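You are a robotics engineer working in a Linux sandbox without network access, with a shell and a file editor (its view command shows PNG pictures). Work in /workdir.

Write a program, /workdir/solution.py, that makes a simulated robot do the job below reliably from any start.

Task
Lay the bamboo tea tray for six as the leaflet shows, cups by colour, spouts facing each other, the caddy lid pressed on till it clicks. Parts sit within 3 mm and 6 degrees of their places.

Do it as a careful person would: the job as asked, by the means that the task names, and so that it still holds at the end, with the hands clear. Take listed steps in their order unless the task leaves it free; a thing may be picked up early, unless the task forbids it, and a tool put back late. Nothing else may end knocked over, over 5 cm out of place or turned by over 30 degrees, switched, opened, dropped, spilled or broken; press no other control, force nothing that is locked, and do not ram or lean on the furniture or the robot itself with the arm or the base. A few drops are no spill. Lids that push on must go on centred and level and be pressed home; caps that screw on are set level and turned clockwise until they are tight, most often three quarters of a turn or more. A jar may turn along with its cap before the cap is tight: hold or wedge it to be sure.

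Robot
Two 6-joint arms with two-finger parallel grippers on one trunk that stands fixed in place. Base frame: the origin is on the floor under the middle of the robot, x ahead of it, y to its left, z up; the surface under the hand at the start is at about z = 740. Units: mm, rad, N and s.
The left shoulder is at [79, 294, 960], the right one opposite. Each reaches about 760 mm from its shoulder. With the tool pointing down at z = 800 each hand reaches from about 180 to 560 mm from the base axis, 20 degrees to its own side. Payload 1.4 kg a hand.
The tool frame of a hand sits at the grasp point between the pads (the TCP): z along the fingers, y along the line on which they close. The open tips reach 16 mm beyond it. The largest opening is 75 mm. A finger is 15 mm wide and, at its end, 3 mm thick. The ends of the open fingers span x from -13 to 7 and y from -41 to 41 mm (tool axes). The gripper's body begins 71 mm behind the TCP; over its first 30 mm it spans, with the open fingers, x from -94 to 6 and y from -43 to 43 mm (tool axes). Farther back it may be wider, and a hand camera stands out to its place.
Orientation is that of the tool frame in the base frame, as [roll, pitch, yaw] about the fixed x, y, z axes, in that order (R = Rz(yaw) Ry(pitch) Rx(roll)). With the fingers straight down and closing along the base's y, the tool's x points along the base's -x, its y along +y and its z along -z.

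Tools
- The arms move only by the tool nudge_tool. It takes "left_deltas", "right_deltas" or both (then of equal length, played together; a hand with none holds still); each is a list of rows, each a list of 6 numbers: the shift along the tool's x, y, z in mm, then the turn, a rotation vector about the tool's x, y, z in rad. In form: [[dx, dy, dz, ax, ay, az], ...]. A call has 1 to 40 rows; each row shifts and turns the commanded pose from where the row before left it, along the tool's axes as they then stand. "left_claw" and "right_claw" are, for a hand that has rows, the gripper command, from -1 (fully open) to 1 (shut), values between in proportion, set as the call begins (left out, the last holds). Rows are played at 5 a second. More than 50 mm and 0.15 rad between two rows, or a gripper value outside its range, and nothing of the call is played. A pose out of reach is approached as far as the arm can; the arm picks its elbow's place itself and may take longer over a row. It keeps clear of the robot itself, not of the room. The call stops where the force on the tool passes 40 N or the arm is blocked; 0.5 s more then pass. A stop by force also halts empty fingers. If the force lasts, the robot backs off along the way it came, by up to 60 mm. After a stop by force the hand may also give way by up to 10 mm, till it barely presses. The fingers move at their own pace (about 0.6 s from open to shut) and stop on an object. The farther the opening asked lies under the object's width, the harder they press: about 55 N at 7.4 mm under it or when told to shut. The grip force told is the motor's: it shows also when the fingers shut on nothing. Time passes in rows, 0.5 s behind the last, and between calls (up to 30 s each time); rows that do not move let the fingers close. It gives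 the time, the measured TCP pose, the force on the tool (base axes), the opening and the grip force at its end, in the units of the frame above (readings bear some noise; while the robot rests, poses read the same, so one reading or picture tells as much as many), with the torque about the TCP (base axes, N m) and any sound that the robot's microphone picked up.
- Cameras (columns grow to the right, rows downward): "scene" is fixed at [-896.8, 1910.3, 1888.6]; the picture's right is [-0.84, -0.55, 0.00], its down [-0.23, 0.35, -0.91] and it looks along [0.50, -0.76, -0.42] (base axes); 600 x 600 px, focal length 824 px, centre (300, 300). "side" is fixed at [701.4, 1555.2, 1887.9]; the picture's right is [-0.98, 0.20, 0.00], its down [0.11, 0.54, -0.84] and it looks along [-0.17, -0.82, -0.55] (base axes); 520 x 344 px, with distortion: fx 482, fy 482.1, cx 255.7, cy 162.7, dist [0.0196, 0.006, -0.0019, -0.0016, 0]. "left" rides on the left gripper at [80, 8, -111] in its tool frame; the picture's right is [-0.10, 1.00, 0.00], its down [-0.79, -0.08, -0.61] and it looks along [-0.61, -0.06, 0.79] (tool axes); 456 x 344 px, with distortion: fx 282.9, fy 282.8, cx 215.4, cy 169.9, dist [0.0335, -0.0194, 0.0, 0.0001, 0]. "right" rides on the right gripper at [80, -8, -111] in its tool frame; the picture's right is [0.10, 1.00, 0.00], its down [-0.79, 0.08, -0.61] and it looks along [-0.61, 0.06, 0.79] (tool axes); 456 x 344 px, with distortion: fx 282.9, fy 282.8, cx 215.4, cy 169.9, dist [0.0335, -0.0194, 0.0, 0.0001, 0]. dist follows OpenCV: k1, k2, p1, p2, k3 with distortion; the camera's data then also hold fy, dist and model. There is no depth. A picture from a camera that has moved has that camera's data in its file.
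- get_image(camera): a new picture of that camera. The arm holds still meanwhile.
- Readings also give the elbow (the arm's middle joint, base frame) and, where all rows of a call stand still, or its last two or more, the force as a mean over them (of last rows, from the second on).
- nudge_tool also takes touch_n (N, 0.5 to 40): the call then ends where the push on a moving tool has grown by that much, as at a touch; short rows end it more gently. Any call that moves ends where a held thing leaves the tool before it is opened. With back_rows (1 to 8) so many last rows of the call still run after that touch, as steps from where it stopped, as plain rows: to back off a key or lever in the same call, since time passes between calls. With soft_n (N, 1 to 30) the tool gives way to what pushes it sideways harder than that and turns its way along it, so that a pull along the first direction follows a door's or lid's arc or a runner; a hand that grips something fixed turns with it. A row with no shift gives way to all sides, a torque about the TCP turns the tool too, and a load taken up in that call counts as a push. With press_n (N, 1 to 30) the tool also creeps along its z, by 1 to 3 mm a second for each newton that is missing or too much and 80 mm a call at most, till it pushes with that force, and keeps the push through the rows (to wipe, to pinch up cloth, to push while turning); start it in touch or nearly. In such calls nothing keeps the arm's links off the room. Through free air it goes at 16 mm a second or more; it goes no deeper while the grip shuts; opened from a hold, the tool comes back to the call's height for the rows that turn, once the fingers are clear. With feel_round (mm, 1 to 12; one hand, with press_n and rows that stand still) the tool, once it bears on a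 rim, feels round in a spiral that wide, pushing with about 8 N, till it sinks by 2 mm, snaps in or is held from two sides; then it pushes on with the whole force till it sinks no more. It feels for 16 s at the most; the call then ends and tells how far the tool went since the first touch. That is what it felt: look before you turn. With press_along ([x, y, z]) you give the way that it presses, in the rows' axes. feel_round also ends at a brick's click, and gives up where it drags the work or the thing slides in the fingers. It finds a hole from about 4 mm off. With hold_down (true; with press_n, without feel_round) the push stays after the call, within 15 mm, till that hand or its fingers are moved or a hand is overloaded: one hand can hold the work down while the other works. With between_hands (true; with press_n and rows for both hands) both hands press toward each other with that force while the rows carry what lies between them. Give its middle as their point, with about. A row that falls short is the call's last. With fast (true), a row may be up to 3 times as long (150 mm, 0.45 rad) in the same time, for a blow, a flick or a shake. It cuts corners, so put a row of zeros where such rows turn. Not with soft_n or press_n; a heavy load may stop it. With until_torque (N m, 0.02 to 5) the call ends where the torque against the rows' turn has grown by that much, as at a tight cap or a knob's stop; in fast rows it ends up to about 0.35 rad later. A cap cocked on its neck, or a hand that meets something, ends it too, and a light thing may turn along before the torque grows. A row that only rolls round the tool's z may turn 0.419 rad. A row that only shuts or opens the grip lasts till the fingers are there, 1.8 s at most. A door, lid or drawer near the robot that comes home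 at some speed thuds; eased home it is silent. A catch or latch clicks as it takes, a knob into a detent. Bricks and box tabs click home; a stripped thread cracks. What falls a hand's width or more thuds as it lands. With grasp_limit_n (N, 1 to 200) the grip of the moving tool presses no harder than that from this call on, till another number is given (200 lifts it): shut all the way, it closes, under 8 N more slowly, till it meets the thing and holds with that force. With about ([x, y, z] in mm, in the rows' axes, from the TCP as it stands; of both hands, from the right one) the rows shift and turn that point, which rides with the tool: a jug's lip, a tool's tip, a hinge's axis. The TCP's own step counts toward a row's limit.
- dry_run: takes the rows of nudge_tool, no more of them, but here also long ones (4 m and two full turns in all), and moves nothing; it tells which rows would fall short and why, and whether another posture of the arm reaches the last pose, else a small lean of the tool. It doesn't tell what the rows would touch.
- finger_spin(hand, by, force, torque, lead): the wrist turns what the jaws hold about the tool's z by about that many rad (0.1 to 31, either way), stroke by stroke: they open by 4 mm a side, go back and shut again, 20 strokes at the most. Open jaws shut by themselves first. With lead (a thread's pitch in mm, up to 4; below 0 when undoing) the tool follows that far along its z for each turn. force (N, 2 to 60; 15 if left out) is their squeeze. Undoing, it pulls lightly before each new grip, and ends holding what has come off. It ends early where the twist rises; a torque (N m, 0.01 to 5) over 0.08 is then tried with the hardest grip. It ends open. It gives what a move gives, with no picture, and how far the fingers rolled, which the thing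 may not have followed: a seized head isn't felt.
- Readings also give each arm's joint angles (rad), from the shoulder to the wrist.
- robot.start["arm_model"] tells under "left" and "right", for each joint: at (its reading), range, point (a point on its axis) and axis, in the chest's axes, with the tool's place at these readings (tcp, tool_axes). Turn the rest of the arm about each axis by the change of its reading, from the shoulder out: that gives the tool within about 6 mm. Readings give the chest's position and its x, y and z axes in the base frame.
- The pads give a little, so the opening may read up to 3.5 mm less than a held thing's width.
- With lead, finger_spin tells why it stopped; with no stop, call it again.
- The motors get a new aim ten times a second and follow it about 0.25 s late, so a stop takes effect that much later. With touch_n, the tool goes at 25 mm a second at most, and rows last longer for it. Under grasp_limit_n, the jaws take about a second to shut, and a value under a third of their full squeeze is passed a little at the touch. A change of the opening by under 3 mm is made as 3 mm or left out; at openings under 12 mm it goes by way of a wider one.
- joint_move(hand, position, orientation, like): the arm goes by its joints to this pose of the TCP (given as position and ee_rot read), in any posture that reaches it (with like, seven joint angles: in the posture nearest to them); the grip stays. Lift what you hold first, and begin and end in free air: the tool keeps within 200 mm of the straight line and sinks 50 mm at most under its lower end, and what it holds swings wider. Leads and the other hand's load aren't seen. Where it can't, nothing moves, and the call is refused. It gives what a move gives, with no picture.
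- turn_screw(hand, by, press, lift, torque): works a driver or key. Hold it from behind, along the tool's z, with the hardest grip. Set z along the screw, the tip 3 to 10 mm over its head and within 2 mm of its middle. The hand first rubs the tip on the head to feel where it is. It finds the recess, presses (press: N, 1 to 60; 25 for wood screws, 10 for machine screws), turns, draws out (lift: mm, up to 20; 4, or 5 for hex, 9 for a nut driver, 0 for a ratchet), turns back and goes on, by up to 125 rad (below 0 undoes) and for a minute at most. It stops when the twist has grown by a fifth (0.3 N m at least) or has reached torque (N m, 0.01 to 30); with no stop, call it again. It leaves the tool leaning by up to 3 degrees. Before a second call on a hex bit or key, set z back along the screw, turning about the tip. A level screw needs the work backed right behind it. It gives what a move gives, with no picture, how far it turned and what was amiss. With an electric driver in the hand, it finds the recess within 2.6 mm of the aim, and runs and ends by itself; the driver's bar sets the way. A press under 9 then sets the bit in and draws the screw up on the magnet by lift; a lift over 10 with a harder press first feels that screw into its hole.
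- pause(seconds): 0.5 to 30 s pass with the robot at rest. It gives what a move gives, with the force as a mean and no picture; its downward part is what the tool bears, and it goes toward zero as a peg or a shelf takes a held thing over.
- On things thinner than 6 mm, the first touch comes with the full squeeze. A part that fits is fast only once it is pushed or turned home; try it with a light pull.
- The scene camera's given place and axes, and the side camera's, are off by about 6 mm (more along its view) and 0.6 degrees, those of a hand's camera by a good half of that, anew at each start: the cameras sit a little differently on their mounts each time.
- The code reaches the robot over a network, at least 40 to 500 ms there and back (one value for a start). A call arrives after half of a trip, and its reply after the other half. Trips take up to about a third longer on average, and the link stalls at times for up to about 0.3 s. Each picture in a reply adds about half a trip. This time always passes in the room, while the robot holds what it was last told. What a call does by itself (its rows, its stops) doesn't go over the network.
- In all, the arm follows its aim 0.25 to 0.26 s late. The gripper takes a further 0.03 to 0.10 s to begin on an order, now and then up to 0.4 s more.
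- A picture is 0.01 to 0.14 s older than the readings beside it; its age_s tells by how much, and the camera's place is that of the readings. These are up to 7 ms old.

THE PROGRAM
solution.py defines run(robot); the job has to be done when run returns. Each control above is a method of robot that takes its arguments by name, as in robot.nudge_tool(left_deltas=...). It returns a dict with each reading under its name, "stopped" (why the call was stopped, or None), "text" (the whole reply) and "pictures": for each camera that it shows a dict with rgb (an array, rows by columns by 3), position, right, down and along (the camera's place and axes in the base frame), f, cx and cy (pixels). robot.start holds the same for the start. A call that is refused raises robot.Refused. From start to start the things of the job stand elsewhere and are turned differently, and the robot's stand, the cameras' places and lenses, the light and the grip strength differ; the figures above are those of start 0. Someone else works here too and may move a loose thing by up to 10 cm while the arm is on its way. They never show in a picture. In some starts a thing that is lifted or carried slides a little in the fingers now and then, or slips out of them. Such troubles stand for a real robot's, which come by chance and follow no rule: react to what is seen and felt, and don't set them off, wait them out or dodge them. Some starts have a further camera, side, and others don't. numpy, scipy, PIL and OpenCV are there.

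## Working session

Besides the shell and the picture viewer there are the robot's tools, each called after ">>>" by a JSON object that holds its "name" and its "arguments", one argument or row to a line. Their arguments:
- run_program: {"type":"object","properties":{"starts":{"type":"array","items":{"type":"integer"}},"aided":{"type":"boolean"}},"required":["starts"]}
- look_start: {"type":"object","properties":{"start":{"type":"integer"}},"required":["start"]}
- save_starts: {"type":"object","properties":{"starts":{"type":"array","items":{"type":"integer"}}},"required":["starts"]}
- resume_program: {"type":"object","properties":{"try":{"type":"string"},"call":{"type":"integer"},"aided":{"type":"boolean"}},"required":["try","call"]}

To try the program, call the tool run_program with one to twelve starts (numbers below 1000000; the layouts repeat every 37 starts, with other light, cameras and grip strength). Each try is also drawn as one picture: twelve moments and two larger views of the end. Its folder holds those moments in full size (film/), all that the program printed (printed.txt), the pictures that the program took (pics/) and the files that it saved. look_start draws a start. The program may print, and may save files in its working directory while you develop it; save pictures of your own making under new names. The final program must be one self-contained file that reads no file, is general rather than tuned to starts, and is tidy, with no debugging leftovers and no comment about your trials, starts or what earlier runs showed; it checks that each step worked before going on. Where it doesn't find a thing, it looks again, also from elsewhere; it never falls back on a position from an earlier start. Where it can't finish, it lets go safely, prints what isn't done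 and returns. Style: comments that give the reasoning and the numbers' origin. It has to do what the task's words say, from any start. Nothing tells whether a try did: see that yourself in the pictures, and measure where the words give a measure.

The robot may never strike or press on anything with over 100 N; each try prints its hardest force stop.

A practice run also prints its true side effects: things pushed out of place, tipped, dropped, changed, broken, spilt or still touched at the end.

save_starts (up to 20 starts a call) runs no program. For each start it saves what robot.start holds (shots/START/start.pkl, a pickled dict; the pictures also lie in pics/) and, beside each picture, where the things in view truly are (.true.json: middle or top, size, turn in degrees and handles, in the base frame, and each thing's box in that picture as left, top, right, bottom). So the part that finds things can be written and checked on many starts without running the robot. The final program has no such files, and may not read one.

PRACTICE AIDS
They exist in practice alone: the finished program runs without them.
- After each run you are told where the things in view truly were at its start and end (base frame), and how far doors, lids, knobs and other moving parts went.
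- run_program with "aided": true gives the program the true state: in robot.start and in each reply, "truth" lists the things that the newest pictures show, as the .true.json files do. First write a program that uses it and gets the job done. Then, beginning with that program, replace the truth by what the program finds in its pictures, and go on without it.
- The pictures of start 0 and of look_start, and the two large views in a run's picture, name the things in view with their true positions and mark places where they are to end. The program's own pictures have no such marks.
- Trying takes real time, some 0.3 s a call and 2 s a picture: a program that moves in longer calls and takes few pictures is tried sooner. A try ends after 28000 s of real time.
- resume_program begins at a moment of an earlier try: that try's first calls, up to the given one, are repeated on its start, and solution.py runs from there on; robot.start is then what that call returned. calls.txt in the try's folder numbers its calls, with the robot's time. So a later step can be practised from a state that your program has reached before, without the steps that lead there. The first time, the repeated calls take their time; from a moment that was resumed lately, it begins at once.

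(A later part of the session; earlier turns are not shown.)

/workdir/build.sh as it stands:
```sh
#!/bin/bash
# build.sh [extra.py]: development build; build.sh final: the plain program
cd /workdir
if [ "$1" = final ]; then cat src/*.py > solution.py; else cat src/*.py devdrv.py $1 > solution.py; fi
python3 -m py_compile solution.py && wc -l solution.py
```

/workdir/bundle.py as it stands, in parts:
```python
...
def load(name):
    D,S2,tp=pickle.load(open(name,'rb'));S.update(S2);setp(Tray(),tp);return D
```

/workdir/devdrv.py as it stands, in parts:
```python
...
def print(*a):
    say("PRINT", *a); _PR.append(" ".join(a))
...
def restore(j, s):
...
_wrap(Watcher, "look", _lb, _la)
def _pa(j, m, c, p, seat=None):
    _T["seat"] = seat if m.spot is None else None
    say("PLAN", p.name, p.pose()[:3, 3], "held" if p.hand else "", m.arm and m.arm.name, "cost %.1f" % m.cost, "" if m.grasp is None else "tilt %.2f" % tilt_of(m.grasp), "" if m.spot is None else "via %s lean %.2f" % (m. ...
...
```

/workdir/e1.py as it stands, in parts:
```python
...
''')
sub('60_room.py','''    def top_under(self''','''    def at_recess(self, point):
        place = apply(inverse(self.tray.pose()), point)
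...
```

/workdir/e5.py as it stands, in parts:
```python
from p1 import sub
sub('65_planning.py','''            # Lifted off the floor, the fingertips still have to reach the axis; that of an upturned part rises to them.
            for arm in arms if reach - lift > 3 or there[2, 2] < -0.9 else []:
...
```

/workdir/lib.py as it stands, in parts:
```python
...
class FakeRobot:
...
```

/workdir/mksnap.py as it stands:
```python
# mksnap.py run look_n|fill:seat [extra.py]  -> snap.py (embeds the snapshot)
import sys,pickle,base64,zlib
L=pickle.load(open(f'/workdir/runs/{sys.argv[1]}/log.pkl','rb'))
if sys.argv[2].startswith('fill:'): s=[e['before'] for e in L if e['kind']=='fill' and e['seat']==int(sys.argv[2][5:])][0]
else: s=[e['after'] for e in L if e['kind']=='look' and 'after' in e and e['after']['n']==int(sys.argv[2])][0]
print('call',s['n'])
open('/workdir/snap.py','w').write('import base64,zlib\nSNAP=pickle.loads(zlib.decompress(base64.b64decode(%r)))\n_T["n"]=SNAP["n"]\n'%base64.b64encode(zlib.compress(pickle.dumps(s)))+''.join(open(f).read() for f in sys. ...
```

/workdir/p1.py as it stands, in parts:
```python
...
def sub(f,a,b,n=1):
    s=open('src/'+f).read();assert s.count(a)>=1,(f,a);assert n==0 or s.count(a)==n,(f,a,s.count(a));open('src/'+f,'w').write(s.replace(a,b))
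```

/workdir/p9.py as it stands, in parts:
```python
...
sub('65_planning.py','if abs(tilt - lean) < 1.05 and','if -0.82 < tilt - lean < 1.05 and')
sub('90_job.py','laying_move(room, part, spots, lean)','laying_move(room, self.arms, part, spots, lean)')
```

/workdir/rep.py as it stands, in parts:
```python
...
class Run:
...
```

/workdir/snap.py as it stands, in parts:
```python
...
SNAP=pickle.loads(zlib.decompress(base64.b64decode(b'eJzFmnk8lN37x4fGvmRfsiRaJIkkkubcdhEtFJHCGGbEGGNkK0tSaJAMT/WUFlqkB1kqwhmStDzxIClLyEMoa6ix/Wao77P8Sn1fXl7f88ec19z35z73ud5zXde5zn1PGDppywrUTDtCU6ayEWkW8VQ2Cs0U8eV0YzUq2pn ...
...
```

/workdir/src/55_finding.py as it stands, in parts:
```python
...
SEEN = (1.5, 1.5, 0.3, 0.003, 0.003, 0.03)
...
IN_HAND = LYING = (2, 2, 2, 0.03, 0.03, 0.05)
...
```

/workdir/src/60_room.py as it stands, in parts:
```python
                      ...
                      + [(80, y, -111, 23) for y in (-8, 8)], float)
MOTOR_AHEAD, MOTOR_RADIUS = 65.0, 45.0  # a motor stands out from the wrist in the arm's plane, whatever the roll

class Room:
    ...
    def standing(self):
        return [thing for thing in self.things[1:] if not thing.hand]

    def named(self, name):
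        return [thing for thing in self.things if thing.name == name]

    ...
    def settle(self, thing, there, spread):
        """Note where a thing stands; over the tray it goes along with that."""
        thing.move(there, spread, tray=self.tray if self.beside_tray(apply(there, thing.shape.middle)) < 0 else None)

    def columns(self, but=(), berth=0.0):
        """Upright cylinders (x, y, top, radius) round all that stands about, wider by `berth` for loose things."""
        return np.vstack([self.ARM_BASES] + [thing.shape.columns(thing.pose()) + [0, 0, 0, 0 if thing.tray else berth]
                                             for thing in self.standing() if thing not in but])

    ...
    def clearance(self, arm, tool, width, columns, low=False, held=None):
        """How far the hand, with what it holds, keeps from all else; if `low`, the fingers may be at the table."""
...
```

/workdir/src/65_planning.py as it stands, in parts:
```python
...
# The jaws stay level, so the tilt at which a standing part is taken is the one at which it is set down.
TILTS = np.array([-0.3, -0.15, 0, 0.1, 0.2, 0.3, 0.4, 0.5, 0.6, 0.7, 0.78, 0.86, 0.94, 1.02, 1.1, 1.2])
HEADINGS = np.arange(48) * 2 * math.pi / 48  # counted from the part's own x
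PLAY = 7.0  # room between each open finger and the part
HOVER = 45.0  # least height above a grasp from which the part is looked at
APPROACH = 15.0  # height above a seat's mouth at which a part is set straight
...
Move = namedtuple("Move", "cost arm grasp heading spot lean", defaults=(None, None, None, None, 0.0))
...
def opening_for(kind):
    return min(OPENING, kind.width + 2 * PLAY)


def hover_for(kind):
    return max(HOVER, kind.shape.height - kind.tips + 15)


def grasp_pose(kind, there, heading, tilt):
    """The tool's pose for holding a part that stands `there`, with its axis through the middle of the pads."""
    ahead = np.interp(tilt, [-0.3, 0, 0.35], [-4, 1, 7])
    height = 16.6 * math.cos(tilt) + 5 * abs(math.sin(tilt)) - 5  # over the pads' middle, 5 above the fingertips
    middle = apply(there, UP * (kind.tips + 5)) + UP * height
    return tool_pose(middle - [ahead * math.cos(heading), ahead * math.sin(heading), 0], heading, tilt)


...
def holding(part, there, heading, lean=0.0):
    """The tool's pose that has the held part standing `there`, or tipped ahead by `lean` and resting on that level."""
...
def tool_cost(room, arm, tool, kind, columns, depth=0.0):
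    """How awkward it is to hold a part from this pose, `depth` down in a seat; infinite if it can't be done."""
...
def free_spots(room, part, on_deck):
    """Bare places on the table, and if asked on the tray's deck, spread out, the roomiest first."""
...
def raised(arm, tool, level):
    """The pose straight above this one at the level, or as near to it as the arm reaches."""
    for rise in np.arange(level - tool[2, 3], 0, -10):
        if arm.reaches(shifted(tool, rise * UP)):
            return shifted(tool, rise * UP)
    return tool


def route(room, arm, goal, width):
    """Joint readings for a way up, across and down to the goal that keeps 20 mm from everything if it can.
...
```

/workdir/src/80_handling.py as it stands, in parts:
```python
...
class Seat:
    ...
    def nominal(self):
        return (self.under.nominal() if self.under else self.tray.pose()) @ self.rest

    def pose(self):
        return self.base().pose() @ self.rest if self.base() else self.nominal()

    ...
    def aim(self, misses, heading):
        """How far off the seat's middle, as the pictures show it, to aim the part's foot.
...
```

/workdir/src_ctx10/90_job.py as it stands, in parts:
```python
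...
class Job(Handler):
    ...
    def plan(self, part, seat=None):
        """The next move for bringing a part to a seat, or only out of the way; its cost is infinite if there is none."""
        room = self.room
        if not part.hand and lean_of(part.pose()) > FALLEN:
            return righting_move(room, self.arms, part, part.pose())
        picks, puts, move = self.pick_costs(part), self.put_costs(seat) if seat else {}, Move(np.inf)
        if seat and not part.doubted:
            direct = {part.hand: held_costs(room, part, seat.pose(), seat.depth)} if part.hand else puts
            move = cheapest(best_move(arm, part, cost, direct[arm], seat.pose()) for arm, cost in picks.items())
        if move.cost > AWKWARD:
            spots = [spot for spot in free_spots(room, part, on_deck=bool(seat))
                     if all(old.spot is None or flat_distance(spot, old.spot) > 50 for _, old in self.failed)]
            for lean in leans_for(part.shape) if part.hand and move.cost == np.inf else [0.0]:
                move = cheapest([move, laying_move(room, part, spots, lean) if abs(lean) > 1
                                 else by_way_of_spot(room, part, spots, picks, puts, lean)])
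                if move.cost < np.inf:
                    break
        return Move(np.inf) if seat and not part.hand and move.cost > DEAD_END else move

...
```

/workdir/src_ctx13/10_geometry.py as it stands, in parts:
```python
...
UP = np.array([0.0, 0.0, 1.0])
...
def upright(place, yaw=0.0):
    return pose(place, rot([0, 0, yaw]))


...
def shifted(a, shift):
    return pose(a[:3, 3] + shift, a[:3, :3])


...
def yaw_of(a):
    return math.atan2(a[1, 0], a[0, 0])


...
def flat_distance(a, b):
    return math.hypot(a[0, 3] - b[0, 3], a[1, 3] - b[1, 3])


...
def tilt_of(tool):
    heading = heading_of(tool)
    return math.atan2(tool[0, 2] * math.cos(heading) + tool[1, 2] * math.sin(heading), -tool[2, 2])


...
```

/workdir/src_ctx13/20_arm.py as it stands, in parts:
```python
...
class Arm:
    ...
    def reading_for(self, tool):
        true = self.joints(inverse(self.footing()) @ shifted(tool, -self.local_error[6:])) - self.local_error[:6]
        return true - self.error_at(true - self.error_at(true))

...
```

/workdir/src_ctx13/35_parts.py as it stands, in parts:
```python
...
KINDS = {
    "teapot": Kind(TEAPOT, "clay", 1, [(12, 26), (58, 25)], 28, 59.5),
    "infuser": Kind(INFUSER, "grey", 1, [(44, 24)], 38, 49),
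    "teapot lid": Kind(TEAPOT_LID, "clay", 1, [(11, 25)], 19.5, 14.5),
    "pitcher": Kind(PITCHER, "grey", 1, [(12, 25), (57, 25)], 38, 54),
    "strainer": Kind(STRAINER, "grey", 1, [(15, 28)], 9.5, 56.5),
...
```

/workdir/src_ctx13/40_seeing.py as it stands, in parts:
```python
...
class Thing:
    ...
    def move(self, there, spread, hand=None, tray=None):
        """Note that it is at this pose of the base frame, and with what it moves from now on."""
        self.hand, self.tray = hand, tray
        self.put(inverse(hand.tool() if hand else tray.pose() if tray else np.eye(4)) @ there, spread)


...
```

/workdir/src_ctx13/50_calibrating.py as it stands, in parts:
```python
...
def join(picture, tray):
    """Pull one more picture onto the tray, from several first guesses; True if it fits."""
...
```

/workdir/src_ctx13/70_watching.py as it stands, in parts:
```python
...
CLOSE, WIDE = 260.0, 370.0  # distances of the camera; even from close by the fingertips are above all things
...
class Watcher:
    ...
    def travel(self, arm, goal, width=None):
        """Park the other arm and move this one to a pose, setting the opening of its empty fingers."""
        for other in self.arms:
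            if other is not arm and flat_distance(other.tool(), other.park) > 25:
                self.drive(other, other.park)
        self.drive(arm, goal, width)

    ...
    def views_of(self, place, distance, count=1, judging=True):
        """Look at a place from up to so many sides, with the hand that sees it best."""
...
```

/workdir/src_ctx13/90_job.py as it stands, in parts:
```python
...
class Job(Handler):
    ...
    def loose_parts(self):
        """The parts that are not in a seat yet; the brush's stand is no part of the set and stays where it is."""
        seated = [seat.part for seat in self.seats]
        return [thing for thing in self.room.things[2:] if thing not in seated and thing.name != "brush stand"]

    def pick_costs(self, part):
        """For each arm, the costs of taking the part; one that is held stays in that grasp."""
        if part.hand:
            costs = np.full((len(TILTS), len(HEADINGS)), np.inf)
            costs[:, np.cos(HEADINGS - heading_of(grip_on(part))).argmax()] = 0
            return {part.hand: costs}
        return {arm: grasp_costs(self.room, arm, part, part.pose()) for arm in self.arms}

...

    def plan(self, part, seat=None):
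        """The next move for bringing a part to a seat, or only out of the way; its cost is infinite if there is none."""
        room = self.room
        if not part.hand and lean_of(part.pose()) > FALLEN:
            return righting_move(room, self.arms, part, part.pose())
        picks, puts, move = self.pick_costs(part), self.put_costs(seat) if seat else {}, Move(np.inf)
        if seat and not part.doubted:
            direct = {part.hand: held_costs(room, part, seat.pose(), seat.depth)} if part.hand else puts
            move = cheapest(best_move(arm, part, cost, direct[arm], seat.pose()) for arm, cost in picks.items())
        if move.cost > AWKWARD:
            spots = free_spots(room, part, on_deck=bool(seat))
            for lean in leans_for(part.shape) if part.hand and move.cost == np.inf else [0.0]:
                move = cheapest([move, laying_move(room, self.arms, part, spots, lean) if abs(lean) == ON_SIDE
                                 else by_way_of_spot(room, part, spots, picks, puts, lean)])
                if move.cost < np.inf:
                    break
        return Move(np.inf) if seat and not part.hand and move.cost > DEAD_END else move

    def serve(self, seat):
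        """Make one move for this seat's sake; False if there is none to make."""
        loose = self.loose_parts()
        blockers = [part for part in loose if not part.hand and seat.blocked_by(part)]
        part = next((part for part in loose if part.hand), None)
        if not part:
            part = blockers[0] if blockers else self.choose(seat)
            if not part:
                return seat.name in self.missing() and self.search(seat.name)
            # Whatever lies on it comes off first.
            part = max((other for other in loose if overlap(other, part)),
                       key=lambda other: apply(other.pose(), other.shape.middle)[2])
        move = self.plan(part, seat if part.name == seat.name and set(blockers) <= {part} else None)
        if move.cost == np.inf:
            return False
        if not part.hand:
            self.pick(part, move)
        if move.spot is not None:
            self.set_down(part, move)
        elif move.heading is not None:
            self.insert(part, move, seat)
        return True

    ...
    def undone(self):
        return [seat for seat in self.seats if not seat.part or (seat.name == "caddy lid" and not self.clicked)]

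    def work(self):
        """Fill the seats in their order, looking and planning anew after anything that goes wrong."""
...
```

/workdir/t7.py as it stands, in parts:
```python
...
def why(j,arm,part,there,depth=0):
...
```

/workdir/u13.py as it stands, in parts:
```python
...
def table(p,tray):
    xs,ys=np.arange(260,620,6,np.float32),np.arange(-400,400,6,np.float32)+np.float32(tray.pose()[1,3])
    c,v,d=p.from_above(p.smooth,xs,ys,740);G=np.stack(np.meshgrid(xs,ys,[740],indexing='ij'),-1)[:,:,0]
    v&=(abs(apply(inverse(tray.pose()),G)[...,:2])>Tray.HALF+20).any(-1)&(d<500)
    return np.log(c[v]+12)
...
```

```bash
cd /workdir; cat > t8.py <<'E'
from t7 import *
def job_last(run,seat):
    r=Run(run); e=[e for e in r.L if e['kind']=='fill' and e['seat']==seat][-1]
    class R0:
        start=pickle.load(open('shots/0/start.pkl','rb')); Refused=Exception
    j=Job(R0()); restore(j,e['before']); return j
if __name__=='__main__':
  j=job_last('034_start49',2);p=j.room.named('teapot lid')[0]
  print([(t.name,t.pose()[:3,3].round()) for t in j.room.standing() if flat_distance(t.pose(),p.pose())<260 and not t.tray]);why(j,j.arms[0],p,p.pose())
  print(j.plan(p,j.seats[2]).cost,[c.min() for c in j.pick_costs(p).values()])
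  j.room.things=[t for t in j.room.things if t.name!='brush stand'];print('no stand');why(j,j.arms[0],p,p.pose())
  j=job_last('034_start54',10);p=min(j.room.named('stand'),key=lambda t:t.pose()[1,3])
  print([(t.name,t.pose()[:3,3].round()) for t in j.room.standing() if flat_distance(t.pose(),p.pose())<260 and not t.tray]);why(j,j.arms[1],p,p.pose())
  j.room.things=[t for t in j.room.things if t.name!='blue cup' or t.tray];print('no cup');why(j,j.arms[1],p,p.pose())
  print([c.min() for c in j.pick_costs(p).values()], j.plan(p,j.seats[10]).cost)
E
python3 t8.py 2>&1 | cut -c1-260
```

```text
[('brush stand', array([611., 231., 740.])), ('teapot lid', array([755., 233., 740.]))]
  0.94 0:sp0.13 g-10 7:sp0.06 g-10 -22:sp-0.01!H g7 -15:sp0.10 g-4 -7:sp0.14 g-10
  1.02 0:sp0.31 g-22 7:sp0.26 g-22 15:sp0.17 g-10 22:sp-0.01!H g-1 -29:sp0.08 g-1 -22:sp0.22 g-1 -15:sp0.29 g-5 -7:sp0.32 g-22
  1.1 0:sp0.44 g-31 7:sp0.40 g-29 15:sp0.32 g-17 22:sp0.18 g-13 -37:sp0.06 g-13 -29:sp0.25 g-13 -22:sp0.36 g-13 -15:sp0.42 g-15 -7:sp0.44 g-23
  1.2 0:sp0.55 g-32 7:sp0.51 g-32 15:sp0.44 g-27 22:sp0.33 g-27 29:sp0.14 g-27 -45:sp-0.03 g-27 -37:sp0.23 g-27 -29:sp0.38 g-27 -22:sp0.47 g-27
inf [np.float64(inf), np.float64(inf)]
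no stand
  0.94 0:sp0.13 g11 7:sp0.06 g11 -22:sp-0.01!H g11 -15:sp0.10 g11 -7:sp0.14 g11
  1.02 0:sp0.31 g-1 7:sp0.26 g-1 15:sp0.17 g-1 22:sp-0.01!H g-1 -29:sp0.08 g-1 -22:sp0.22 g-1 -15:sp0.29 g-1 -7:sp0.32 g-1
  1.1 0:sp0.44 g-13 7:sp0.40 g-13 15:sp0.32 g-13 22:sp0.18 g-13 -37:sp0.06 g-13 -29:sp0.25 g-13 -22:sp0.36 g-13 -15:sp0.42 g-13 -7:sp0.44 g-13
  1.2 0:sp0.55 g-27 7:sp0.51 g-27 15:sp0.44 g-27 22:sp0.33 g-27 29:sp0.14 g-27 -45:sp-0.03 g-27 -37:sp0.23 g-27 -29:sp0.38 g-27 -22:sp0.47 g-27
[('blue cup', array([ 549., -448.,  740.])), ('stand', array([ 691., -530.,  740.]))]
  0.94 0:sp0.05 g-8 -37:sp0.08 g-25 -29:sp0.17 g-26 -22:sp0.21 g-25 -15:sp0.20 g-10 -7:sp0.15 g-6
  1.02 0:sp0.25 g-12 7:sp0.10 g-24 -45:sp0.14 g-12 -37:sp0.27 g-25 -29:sp0.34 g-26 -22:sp0.37 g-24 -15:sp0.36 g-12 -7:sp0.32 g-12
  1.1 0:sp0.37 g-24 7:sp0.26 g-24 15:sp0.06 g-43 -52:sp0.11 g-24 -45:sp0.29 g-24 -37:sp0.39 g-24 -29:sp0.45 g-25 -22:sp0.48 g-24 -15:sp0.48 g-24
  1.2 0:sp0.48 g-38 7:sp0.38 g-38 15:sp0.22 g-43 -59:sp0.01 g-38 -52:sp0.26 g-38 -45:sp0.40 g-38 -37:sp0.50 g-38 -29:sp0.55 g-38 -22:sp0.58 g-38
no cup
  0.94 0:sp0.05 g-8 -37:sp0.08 g-0 -29:sp0.17 g-0 -22:sp0.21 g-0 -15:sp0.20 g-4 -7:sp0.15 g-6
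  1.02 0:sp0.25 g-12 7:sp0.10 g-24 -45:sp0.14 g-12 -37:sp0.27 g-12 -29:sp0.34 g-12 -22:sp0.37 g-12 -15:sp0.36 g-12 -7:sp0.32 g-12
  1.1 0:sp0.37 g-24 7:sp0.26 g-24 15:sp0.06 g-43 -52:sp0.11 g-24 -45:sp0.29 g-24 -37:sp0.39 g-24 -29:sp0.45 g-24 -22:sp0.48 g-24 -15:sp0.48 g-24
  1.2 0:sp0.48 g-38 7:sp0.38 g-38 15:sp0.22 g-43 -59:sp0.01 g-38 -52:sp0.26 g-38 -45:sp0.40 g-38 -37:sp0.50 g-38 -29:sp0.55 g-38 -22:sp0.58 g-38
[np.float64(inf), np.float64(inf)] inf
```

```bash
cd /workdir; ls runs | sed 's/_start/ /' | awk '{l=$2%37; a[l]=a[l]" "$1} END{for(i=0;i<24;i++) print i":"a[i]}' | cut -c1-100; ls shots/12 shots/12/pics; python3 -c "
import json,glob,pickle
f=glob.glob('shots/12/pics/*scene*.true.json')[0];d=json.load(open(f));print(type(d), list(d)[:5] if isinstance(d,dict) else len(d)); print(str(d)[:700])
s=pickle.load(open('shots/12/start.pkl','rb'));print([ (j['range']) for j in s['arm_model']['left']['joints']] if 'joints' in s['arm_model']['left'] else s['arm_model']['left'])
"; ls *.py | tr '\n' ' '
```

```text
0: 004 005 006 007 009 010 012 013 014 015 016 017 018 019
1: 002 008 011 012 015 019 031 033
2: 008 009 015 016 017 018 019 031
3: 007 015 016 017 018 019 031
4: 015 020 026 029 030 034
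5: 008 010 013 015 016 020 026 031 032
6: 008 013 015 020 026
7: 015 020 026 027 034
8: 020 026 029 030
9: 020 026 031
10: 020 026 034
11: 008 020 021 022 023 024 025 026
12: 008 028 034
13: 008 028
14: 028 034
15: 028
16: 008 028 031
17: 008 028 034
18: 029 030
19: 029 030
20: 008 029 030
21: 008 029 030
22: 029 030
23: 008 029 030
shots/12:
pics
start.pkl

shots/12/pics:
000_left.json
000_left.png
000_left.true.json
000_right.json
000_right.png
000_right.true.json
000_scene.json
000_scene.png
000_scene.true.json
000_side.json
000_side.png
000_side.true.json
<class 'dict'> ['time_s', 'things']
{'time_s': 0.0, 'things': [{'name': 'bamboo tea tray', 'centre': [475.0, -55.0, 759.0], 'size': [300.0, 276.0, 38.0], 'yaw': -90.0, 'tilt': 0, 'foot_top_z': [740.0, 778.0], 'box': [212, 292, 322, 370]}, {'name': 'cup stand', 'centre': [595.0, 150.0, 748.0], 'size': [56.0, 56.0, 17.0], 'yaw': 68.0, 'tilt': 0, 'foot_top_z': [740.0, 757.0], 'box': [222, 371, 243, 387]}, {'name': 'green tea cup', 'centre': [445.0, -380.0, 758.0], 'size': [50.0, 50.0, 36.0], 'yaw': 96.0, 'tilt': 0, 'foot_top_z': [740.0, 776.0], 'box': [250, 258, 266, 274]}, {'name': 'cup stand', 'centre': [365.0, -260.0, 748.0], 'size': [56.0, 56.0, 17.0], 'yaw': -95.0, 'tilt': 0, 'foot_top_z': [740.0, 757.0], 'box': [280, 280, 2
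{'at': [-0.53739, 0.09477, 0.0, 1.79996, 1.2521, 1.57952, -0.53145], 'range': [[-2.58309, 3.01942], [-1.53589, 2.05949], [0.0, 0.0], [0.03491, 3.05433], [-1.53589, 1.53589], [0.03491, 3.10669], [-2.05949, 2.05949]], 'point': [[60.0, 300.0, -40.9], [77.2, 310.2, 0.0], [77.2, 310.2, 0.0], [98.7, 323.0, 262.8], [314.6, 451.7, 241.7], [348.2, 471.7, 167.5], [313.9, 451.7, 132.4]], 'axis': [[0.0, 0.0, -1.0], [-0.5119, 0.859, 0.0], [0.0, 0.0, 0.0], [-0.5119, 0.859, 0.0], [-0.5119, 0.859, 0.0], [0.859, 0.5119, -0.0052], [0.0089, -0.0048, 0.9999]], 'slides': [False, False, False, False, False, False, False], 'tcp': [268.8, 452.0, 1.8], 'tool_axes': [[-0.9999, -0.0059, 0.0089], [-0.0059, 1.0, 0.0049], [-0.0089, 0.0048, -0.9999]]}
a18.py base.py bundle.py c1.py c2.py c3.py c4.py c5.py c6.py devdrv.py dv.py e1.py e2.py e3.py e4.py e5.py e6.py e7.py e8.py e9.py ev.py ex16.py ex18.py ex27.py ex28.py ex29.py ex33.py f1.py f10.py f2.py f3.py f4.py f5.py f6.py f7.py f8.py f9.py g1.py g10.py g2.py g3.py g4.py g5.py g6.py g7.py g8.py g9.py h10.py h11.py h12.py h13.py h14.py h15.py h2.py h3.py h4.py h5.py h6.py h7.py h8.py h9.py hs.py i1.py i2.py i3.py i4.py i5.py i6.py i7.py i8.py i9.py j1.py kin.py lf.py lib.py mksnap.py mont.py old_35.py ortho.py p1.py p10.py p11.py p12.py p2.py p3.py p4.py p5.py p6.py p7.py p8.py p9.py rep.py shapes0.py smoke.py snap.py solution.py t1.py t2.py t3.py t4.py t5.py t6.py t7.py t8.py tr.py u1.py u10.py u11.py u12.py u13.py u14.py u2.py u3.py u4.py u5.py u6.py u7.py u8.py u9.py w1.py w10.py w11.py w12.py w13.py w14.py w15.py w16.py w17.py w2.py w3.py w4.py w5.py w6.py w7.py w8.py w9.py x1.py x2.py x3.py x4.py x5.py x6.py x7.py x8.py x9.py y1.py y2.py y3.py y4.py z1.py z2.py z3.py z4.py z5.py z6.py z7.py 
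```

```bash
cd /workdir; cat > mklay.py <<'E'
import pickle,glob,os
out={}
for d in sorted(glob.glob('runs/0*_start*'),reverse=True):
    l=int(d.split('start')[1])%37
    if l in out or not os.path.exists(d+'/log.pkl'): continue
    try: L=pickle.load(open(d+'/log.pkl','rb'))
    except Exception as e: continue
    f=[e for e in L if e.get('kind')=='fill']
    if f and f[0]['seat']==0 and f[0]['before']['n']<70 and len(f[0]['before']['things'])==23 and 'leaflet' in f[0]['before']['room']:
        out[l]=f[0]['before'];print(l,d,end='; ')
pickle.dump(out,open('layouts.pkl','wb'));print(len(out))
E
python3 mklay.py; cat > plansim.py <<'E'
from rep import *
import sys,time
LAY=pickle.load(open('layouts.pkl','rb'))
class Sim(Job):
    def note(s,*a): s.log.append(' '.join(str(x) for x in a))
    def clear_doubts(s):
        for t in s.room.standing(): t.doubted=False
    def search(s,*a): return False
    def drive(s,arm,goal,width=None):
        if width is not None and not arm.holds: arm.width=width
        w=route(s.room,arm,goal,arm.width);arm.q=arm.goal=w[-1]
    def pick(s,part,m):
        a=m.arm;k=KINDS[part.name];s.n+=1
        if m.cost>5 or (m.spot is not None and part.name!='brush'): s.note('%s%s c%.0f t%.2f%s'%(part.name,part.pose()[:2,3].round().astype(int),m.cost,tilt_of(m.grasp),' via' if m.spot is not None else ''))
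        s.travel(a,raised(a,m.grasp,m.grasp[2,3]+hover_for(k)),opening_for(k))
        a.q=a.goal=a.reading_for(m.grasp);a.width=k.width;part.move(part.pose(),IN_HAND,hand=a);a.holds=part;s.up(a)
    def up(s,a): a.q=a.goal=a.reading_for(raised(a,a.aim(),a.aim()[2,3]+HOVER))
    def put(s,part,m,there,h):
        a=m.arm;tool=holding(part,there,m.heading,m.lean);s.travel(a,shifted(tool,h*UP));a.q=a.goal=a.reading_for(tool)
        p=part.pose();a.holds=None;s.room.settle(part,upright(there[:3,3],yaw_of(p)),SEEN);a.width=min(75,a.width+12);s.up(a)
    def set_down(s,part,m): s.put(part,m,m.spot,APPROACH)
    def insert(s,part,m,seat): s.put(part,m,seat.pose(),seat.depth+APPROACH)
    def press(s,seat): return True
def sim(l,mod=None):
    j=Sim(FakeRobot());restore(j,pickle.loads(pickle.dumps(LAY[l])));j.log=[];j.n=0
    if mod: mod(j)
    t0=time.time();j.work()
    if j.undone(): j.note('|| again');j.work()
    print(l,'moves',j.n,'UNDONE' if j.undone() else 'ok',[s.name for s in j.undone()] or '','; '.join(j.log),'%.0fs'%(time.time()-t0),flush=True)
    return j
if __name__=='__main__':
    for l in map(int,sys.argv[1:]):
        if l in LAY: sim(l)
E
timeout 200 python3 plansim.py 12
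```

```text
17 runs/034_start54; 14 runs/034_start51; 12 runs/034_start49; 10 runs/034_start47; 7 runs/034_start44; 4 runs/034_start41; 16 runs/031_start53; 9 runs/031_start46; 5 runs/031_start42; 3 runs/031_start40; 2 runs/031_start39; 1 runs/031_start38; 8 runs/030_start8; 23 runs/030_start23; 22 runs/030_start22; 21 runs/030_start21; 20 runs/030_start20; 19 runs/030_start19; 18 runs/030_start18; 15 runs/028_start15; 13 runs/028_start13; 6 runs/026_start6; 11 runs/026_start11; 0 runs/019_start0; 24
12 moves 21 UNDONE ['teapot lid'] pitcher[ 664 -479] c7 t0.78 via; || again 75s
```

```bash
cd /workdir; cat > t9.py <<'E'
from rep import *
LAY=pickle.load(open('layouts.pkl','rb'));R={}
for l,s in LAY.items():
    for name,rest,*_ in s['things'][2:]:
        x,y=rest[:2,3];R.setdefault(name.split()[-1] if 'cup' in name else name,[]).append((round(min(math.hypot(x-60,y-300),math.hypot(x-60,y+300))),l,round(x),round(y)))
for n,v in R.items(): print(n,sorted(v)[::-1][:5])
j=Job(FakeRobot());restore(j,LAY[0]);room=j.room;room.things=room.things[:2];room.leaflet=upright([1500,0,740]);room.right=-900;room.left=900
for name,kind in KINDS.items():
    best=0
    for r in range(640,800,4):
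        there=upright([60+r,300,740])
        ok=[t for t in np.arange(.7,1.4,.02) if tool_cost(room,j.arms[0],grasp_pose(kind,there,0,t),kind,room.columns())<np.inf]
        if ok: best=(r,round(ok[0],2))
    print(name,best,end='; ')
E
python3 t9.py; grep -h "EXAMINED.*True" runs/03[04]*/dev.txt runs/029*/dev.txt runs/026*/dev.txt| awk '{$1="";$2="";print}' | python3 -c "
import sys,re,math
for l in sys.stdin:
    v=[float(x) for x in re.findall(r'-?\d+\.\d*',l)]
    d=math.hypot(v[0]-v[3],v[1]-v[4])
    if d>25 and abs(v[2]-740)<1.5 and abs(v[5]-740)<1.5: print(l.split('True')[0].strip()[9:],round(v[0]),round(v[1]),'->',round(v[3]),round(v[4]),'d',round(d),'r',round(math.hypot(v[3]-60,abs(v[4])-300)))
"
```

```text
caddy [(634, 3, 674, -145), (601, 7, 661, -286), (559, 16, 613, -221), (552, 12, 612, -295), (532, 6, 591, -328)]
teapot [(628, 11, 687, 344), (621, 1, 679, 241), (530, 23, 582, 394), (472, 7, 526, 375), (447, 18, 493, 413)]
stand [(670, 17, 690, -529), (657, 16, 710, 205), (639, 4, 698, 320), (634, 7, 694, 272), (631, 2, 691, 294)]
pitcher [(658, 4, 717, -262), (630, 12, 664, -479), (569, 8, 593, -498), (486, 15, 522, -449), (482, 14, 532, -395)]
infuser [(549, 6, 609, 276), (395, 4, 455, 303), (388, 23, 431, 413), (361, 13, 409, 208), (334, 18, 372, 419)]
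cup [(604, 12, 664, 309), (555, 3, 603, 413), (554, 14, 608, 377), (530, 7, 589, -272), (511, 17, 549, -448)]
strainer [(337, 17, 331, -501), (327, 6, 319, -499), (319, 12, 344, -443), (319, 0, 351, -430), (318, 16, 350, -432)]
caddy lid [(666, 3, 725, -265), (656, 9, 714, -340), (639, 17, 692, -391), (624, 12, 684, -312), (623, 10, 682, -335)]
teapot lid [(698, 12, 755, 233), (629, 3, 667, 137), (628, 23, 687, 276), (622, 21, 682, 281), (578, 18, 630, 208)]
brush stand [(609, 20, 666, 243), (598, 10, 656, 248), (563, 8, 605, 159), (562, 6, 611, 190), (555, 12, 611, 231)]
brush [(609, 20, 666, 243), (598, 10, 656, 248), (563, 8, 605, 159), (562, 6, 611, 190), (555, 12, 611, 231)]
teapot (728, np.float64(1.06)); infuser (736, np.float64(1.1)); teapot lid (720, np.float64(1.0)); pitcher (736, np.float64(1.1)); strainer (708, np.float64(0.94)); caddy (736, np.float64(1.1)); caddy lid (700, np.float64(0.9)); brush (732, np.float64(1.08)); brush stand (704, np.float64(0.92)); stand (704, np.float64(0.92)); green cup (720, np.float64(1.0)); white cup (720, np.float64(1.0)); blue cup (720, np.float64(1.0)); infuser 372 420 -> 361 363 d 58 r 308
teapot 394 383 -> 458 356 d 69 r 402
caddy 546 -309 -> 550 -248 d 61 r 493
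stand 391 -224 -> 392 -308 d 84 r 332
teapot 494 235 -> 431 365 d 144 r 377
stand 319 -197 -> 272 -224 d 54 r 225
teapot lid 604 115 -> 663 131 d 61 r 626
```

```bash
cd /workdir; cat > e6.py <<'E'
from p1 import sub
sub('65_planning.py','''TILTS = np.array([-0.3, -0.15, 0, 0.1, 0.2, 0.3, 0.4, 0.5, 0.6, 0.7, 0.78, 0.86, 0.94, 1.02, 1.1, 1.2])
''','''# The farthest parts leave few steep tilts between the arm's reach and the camera's meeting the table.
TILTS = np.array([-0.3, -0.15, 0, 0.1, 0.2, 0.3, 0.4, 0.5, 0.6, 0.68, 0.75, 0.8, *np.arange(0.84, 1.12, 0.03), 1.2])
''')
sub('90_job.py','''    def plan(self, part, seat=None):
        """The next move for bringing a part to a seat, or only out of the way; its cost is infinite if there is none."""
''','''    def plan(self, part, seat=None, wanted=None):
        """The next move for bringing a part to a seat, or only out of the way, as that of a `wanted` grasp.

        Its cost is infinite if there is none."""
''')
sub('90_job.py','''            spots = free_spots(room, part, on_deck=bool(seat))
''','''            spots = [spot for spot in free_spots(room, part, on_deck=bool(seat))
                     if wanted is None or flat_distance(spot, wanted @ pose(HAND_MIDDLE)) > 170]
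''')
sub('90_job.py','''    def serve(self, seat):
''','''    def make_way(self, part, seat):
        """A loose part that keeps the hand from this one, and the move that takes it away.

        It is found by planning as if all other loose parts were gone."""
        room, things = self.room, self.room.things
        others = [other for other in self.loose_parts() if other is not part]
        room.things = [thing for thing in things if thing not in others]
        wanted = self.plan(part, seat)
        room.things = things
        for other in others if wanted.cost < np.inf else []:
            columns = other.shape.columns(other.pose())
            if room.clearance(wanted.arm, wanted.grasp, opening_for(KINDS[part.name]), columns, low=True) <= 1:
                if (move := self.plan(other, wanted=wanted.grasp)).cost < np.inf:
                    return other, move
        return part, Move(np.inf)

    def serve(self, seat):
''')
sub('90_job.py','''        move = self.plan(part, seat if part.name == seat.name and set(blockers) <= {part} else None)
''','''        goal = seat if part.name == seat.name and set(blockers) <= {part} else None
        move = self.plan(part, goal)
        if move.cost == np.inf and not part.hand:
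            part, move = self.make_way(part, goal)
''')
sub('60_room.py','''MOTOR_AHEAD, MOTOR_RADIUS''','''HAND_MIDDLE = np.array([20.0, 0.0, -90.0])  # all of the hand lies within 130 mm of this
MOTOR_AHEAD, MOTOR_RADIUS''')
E
python3 e6.py; sed -i 's/def _pa(j, m, c, p, seat=None):/def _pa(j, m, c, p, seat=None, wanted=None):/' devdrv.py; ./build.sh; (timeout 570 python3 plansim.py 12 0 1 2 3 4 5 6 7 8 9 10 > o1.txt 2>&1 & timeout 570 python3 plansim.py 17 11 13 14 15 16 18 19 20 21 22 23 > o2.txt 2>&1; wait); cat o1.txt o2.txt | cut -c1-250
```

```text
2651 solution.py
12 moves 23 ok  blue cup[664 309] c103 t0.60 via; teapot lid[755 233] c8 t0.96; pitcher[ 664 -479] c7 t0.80 via 116s
0 moves 20 ok   46s
1 moves 21 ok   55s
2 moves 21 ok   57s
3 moves 22 ok  pitcher[ 466 -407] c4 t0.10 via 65s
4 moves 22 ok  pitcher[ 717 -262] c6 t0.75 via 57s
5 moves 21 ok   52s
6 moves 21 ok   50s
7 moves 21 ok   57s
17 moves 22 ok  blue cup[ 549 -448] c101 t0.30 via; stand[ 690 -529] c11 t0.90 113s
11 moves 23 ok  teapot[687 344] c5 t0.68 via; pitcher[ 389 -388] c3 t0.10 via 71s
13 moves 20 ok   42s
14 moves 20 ok   43s
15 moves 21 ok   55s
16 moves 22 ok  caddy[ 613 -221] c3 t0.40 via; caddy lid[ 640 -369] c4 t0.50 via; brush[589 228] c5 t0.60 63s
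18 moves 21 ok   55s
19 moves 20 ok   39s
20 moves 21 ok   56s
```

```bash
cd /workdir; cat > ex35.py <<'E'
def DEV(j):
    restore(j,SNAP); _T["cap"]=SNAP["t"]+400
    j.seats=j.seats[:3]; j.work(); j.views_of(j.seats[2].nominal()[:3,3],CLOSE,1)
E
python3 mksnap.py 034_start49 fill:2 ex35.py; ./build.sh snap.py
```

```text
call 152
2657 solution.py
```

>>> {"name": "resume_program", "arguments": {
  "try": "034_start49",
  "call": 152
}}

```text
start 49: the program ran to its end; ended at 402 s after 49 calls; force stops 0; side effects: none; picture: runs/035_start49/film.png
truly, at the start (base frame, mm): bamboo tea tray middle [475.0, -55.0, 759.0], turned -90.0 degrees; cup stand middle [595.0, 150.0, 748.0], turned 68.0 degrees; green tea cup middle [445.0, -380.0, 758.0], turned 96.0 degrees; cup stand middle [365.0, -260.0, 748.0], turned -95.0 degrees; white tea cup middle [454.0, 240.0, 758.0], turned -84.0 degrees; cup stand middle [488.0, 167.0, 748.0], turned -89.0 degrees; blue tea cup middle [519.0, -365.0, 758.0], turned -77.0 degrees; cup stand middle [453.0, -261.0, 748.0], turned -88.0 degrees; blue tea cup middle [664.0, 309.0, 758.0], turned -12.0 degrees; cup stand middle [528.0, 251.0, 748.0], turned -99.0 degrees; green tea cup middle [368.0, -354.0, 758.0], turned -90.0 degrees; cup stand middle [534.0, -267.0, 748.0], turned -109.0 degrees; white tea cup middle [344.0, 172.0, 758.0], turned 177.0 degrees; clay teapot middle [443.0, 336.0, 771.0], turned 7.0 degrees; tea infuser middle [323.0, 249.0, 762.0], turned 128.0 degrees; teapot lid middle [754.0, 234.0, 755.0], turned -17.0 degrees
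truly, at the end (base frame, mm): bamboo tea tray middle [475.0, -55.0, 759.0], turned -90.0 degrees; cup stand middle [595.0, 150.0, 748.0], turned 68.0 degrees; green tea cup middle [445.0, -380.0, 758.0], turned 96.0 degrees; cup stand middle [365.0, -260.0, 748.0], turned -95.0 degrees; white tea cup middle [454.0, 240.0, 758.0], turned -84.0 degrees; cup stand middle [488.0, 167.0, 748.0], turned -89.0 degrees; blue tea cup middle [519.0, -365.0, 758.0], turned -77.0 degrees; cup stand middle [453.0, -261.0, 748.0], turned -88.0 degrees; blue tea cup middle [419.0, 360.0, 758.0], turned 26.0 degrees; cup stand middle [528.0, 251.0, 748.0], turned -99.0 degrees; green tea cup middle [368.0, -354.0, 758.0], turned -90.0 degrees; cup stand middle [534.0, -267.0, 748.0], turned -109.0 degrees; white tea cup middle [344.0, 172.0, 758.0], turned 177.0 degrees; clay teapot middle [558.0, 31.0, 787.0], turned -90.0 degrees; tea infuser middle [558.0, 28.0, 798.0], turned 135.0 degrees; teapot lid middle [557.0, 29.0, 829.0], turned -25.0 degrees
t=402 troubles -1 []
```

```bash
cd /workdir && ls && wc -l src/*.py && cat build.sh && awk 'length>122{print FILENAME": "FNR": "length}' src/*.py
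```

```text
__pycache__
a18.py
base.py
build.sh
bundle.py
c0.pkl
c1.py
c2.py
c3.py
c4.py
c5.py
c6.py
cal.pkl
d1.pkl
d2.pkl
d3.pkl
d4.pkl
d5.pkl
d6.pkl
d7.pkl
devdrv.py
dv.py
e1.py
e2.py
e3.py
e4.py
e5.py
e6.py
e7.py
e8.py
e9.py
ev.py
ex16.py
ex18.py
ex27.py
ex28.py
ex29.py
ex33.py
ex35.py
f1.py
f10.py
f2.py
f3.py
f4.py
f5.py
f6.py
f7.py
f8.py
f9.py
found.pkl
found0.pkl
found1.pkl
g1.py
g10.py
g2.py
g3.py
g4.py
g5.py
g6.py
g7.py
g8.py
g9.py
h10.py
h11.py
h12.py
h13.py
h14.py
h15.py
h2.py
h2_0.pkl
h2_1.pkl
h3.py
h4.py
h5.py
h6.py
h7.py
h8.py
h9.py
hs.py
i1.py
i2.py
i3.py
i4.py
i5.py
i6.py
i7.py
i8.py
i9.py
j1.py
kin.py
layouts.pkl
lf.py
lib.py
mklay.py
mksnap.py
mont.py
o0.txt
o1.txt
o2.txt
old_35.py
ortho.py
p1.py
p10.py
p11.py
p12.py
p2.py
p3.py
p4.py
p5.py
p6.py
p7.py
p8.py
p9.py
pics
plansim.py
rep.py
runs
seg.sh
shapes.pkl
shapes0.py
shots
sm.sh
sm2.sh
smoke.py
snap.py
solution.py
src
src_ctx10
src_ctx11
src_ctx12
src_ctx13
src_ctx3
src_ctx4
src_ctx5
src_ctx6
src_ctx8
src_ctx9
start0
t1.py
t2.py
t3.py
t4.py
t5.py
t6.py
t7.py
t8.py
t9.py
tr.py
u1.py
u10.py
u11.py
u12.py
u13.py
u14.py
u2.py
u3.py
u4.py
u5.py
u6.py
u7.py
u8.py
u9.py
v
w1.py
w10.py
w11.py
w12.py
w13.py
w14.py
w15.py
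w16.py
w17.py
w2.py
w3.py
w4.py
w5.py
w6.py
w7.py
w8.py
w9.py
x0.pkl
x1.py
x2.py
x3.py
x4.py
x5.py
x6.py
x7.py
x8.py
x9.py
y1.py
y2.py
y3.py
y4.py
z1.py
z2.py
z3.py
z4.py
z5.py
z6.py
z7.py
   118 src/10_geometry.py
   272 src/20_arm.py
   230 src/30_shapes.py
    66 src/35_parts.py
   246 src/40_seeing.py
   114 src/50_calibrating.py
   304 src/55_finding.py
   148 src/60_room.py
   256 src/65_planning.py
   307 src/70_watching.py
   269 src/80_handling.py
   212 src/90_job.py
  2542 total
#!/bin/bash
# build.sh [extra.py]: development build; build.sh final: the plain program
cd /workdir
if [ "$1" = final ]; then cat src/*.py > solution.py; else cat src/*.py devdrv.py $1 > solution.py; fi
python3 -m py_compile solution.py && wc -l solution.py
src/40_seeing.py: 72: 123
src/55_finding.py: 231: 123
src/60_room.py: 49: 123
src/80_handling.py: 160: 127
src/80_handling.py: 161: 129
```

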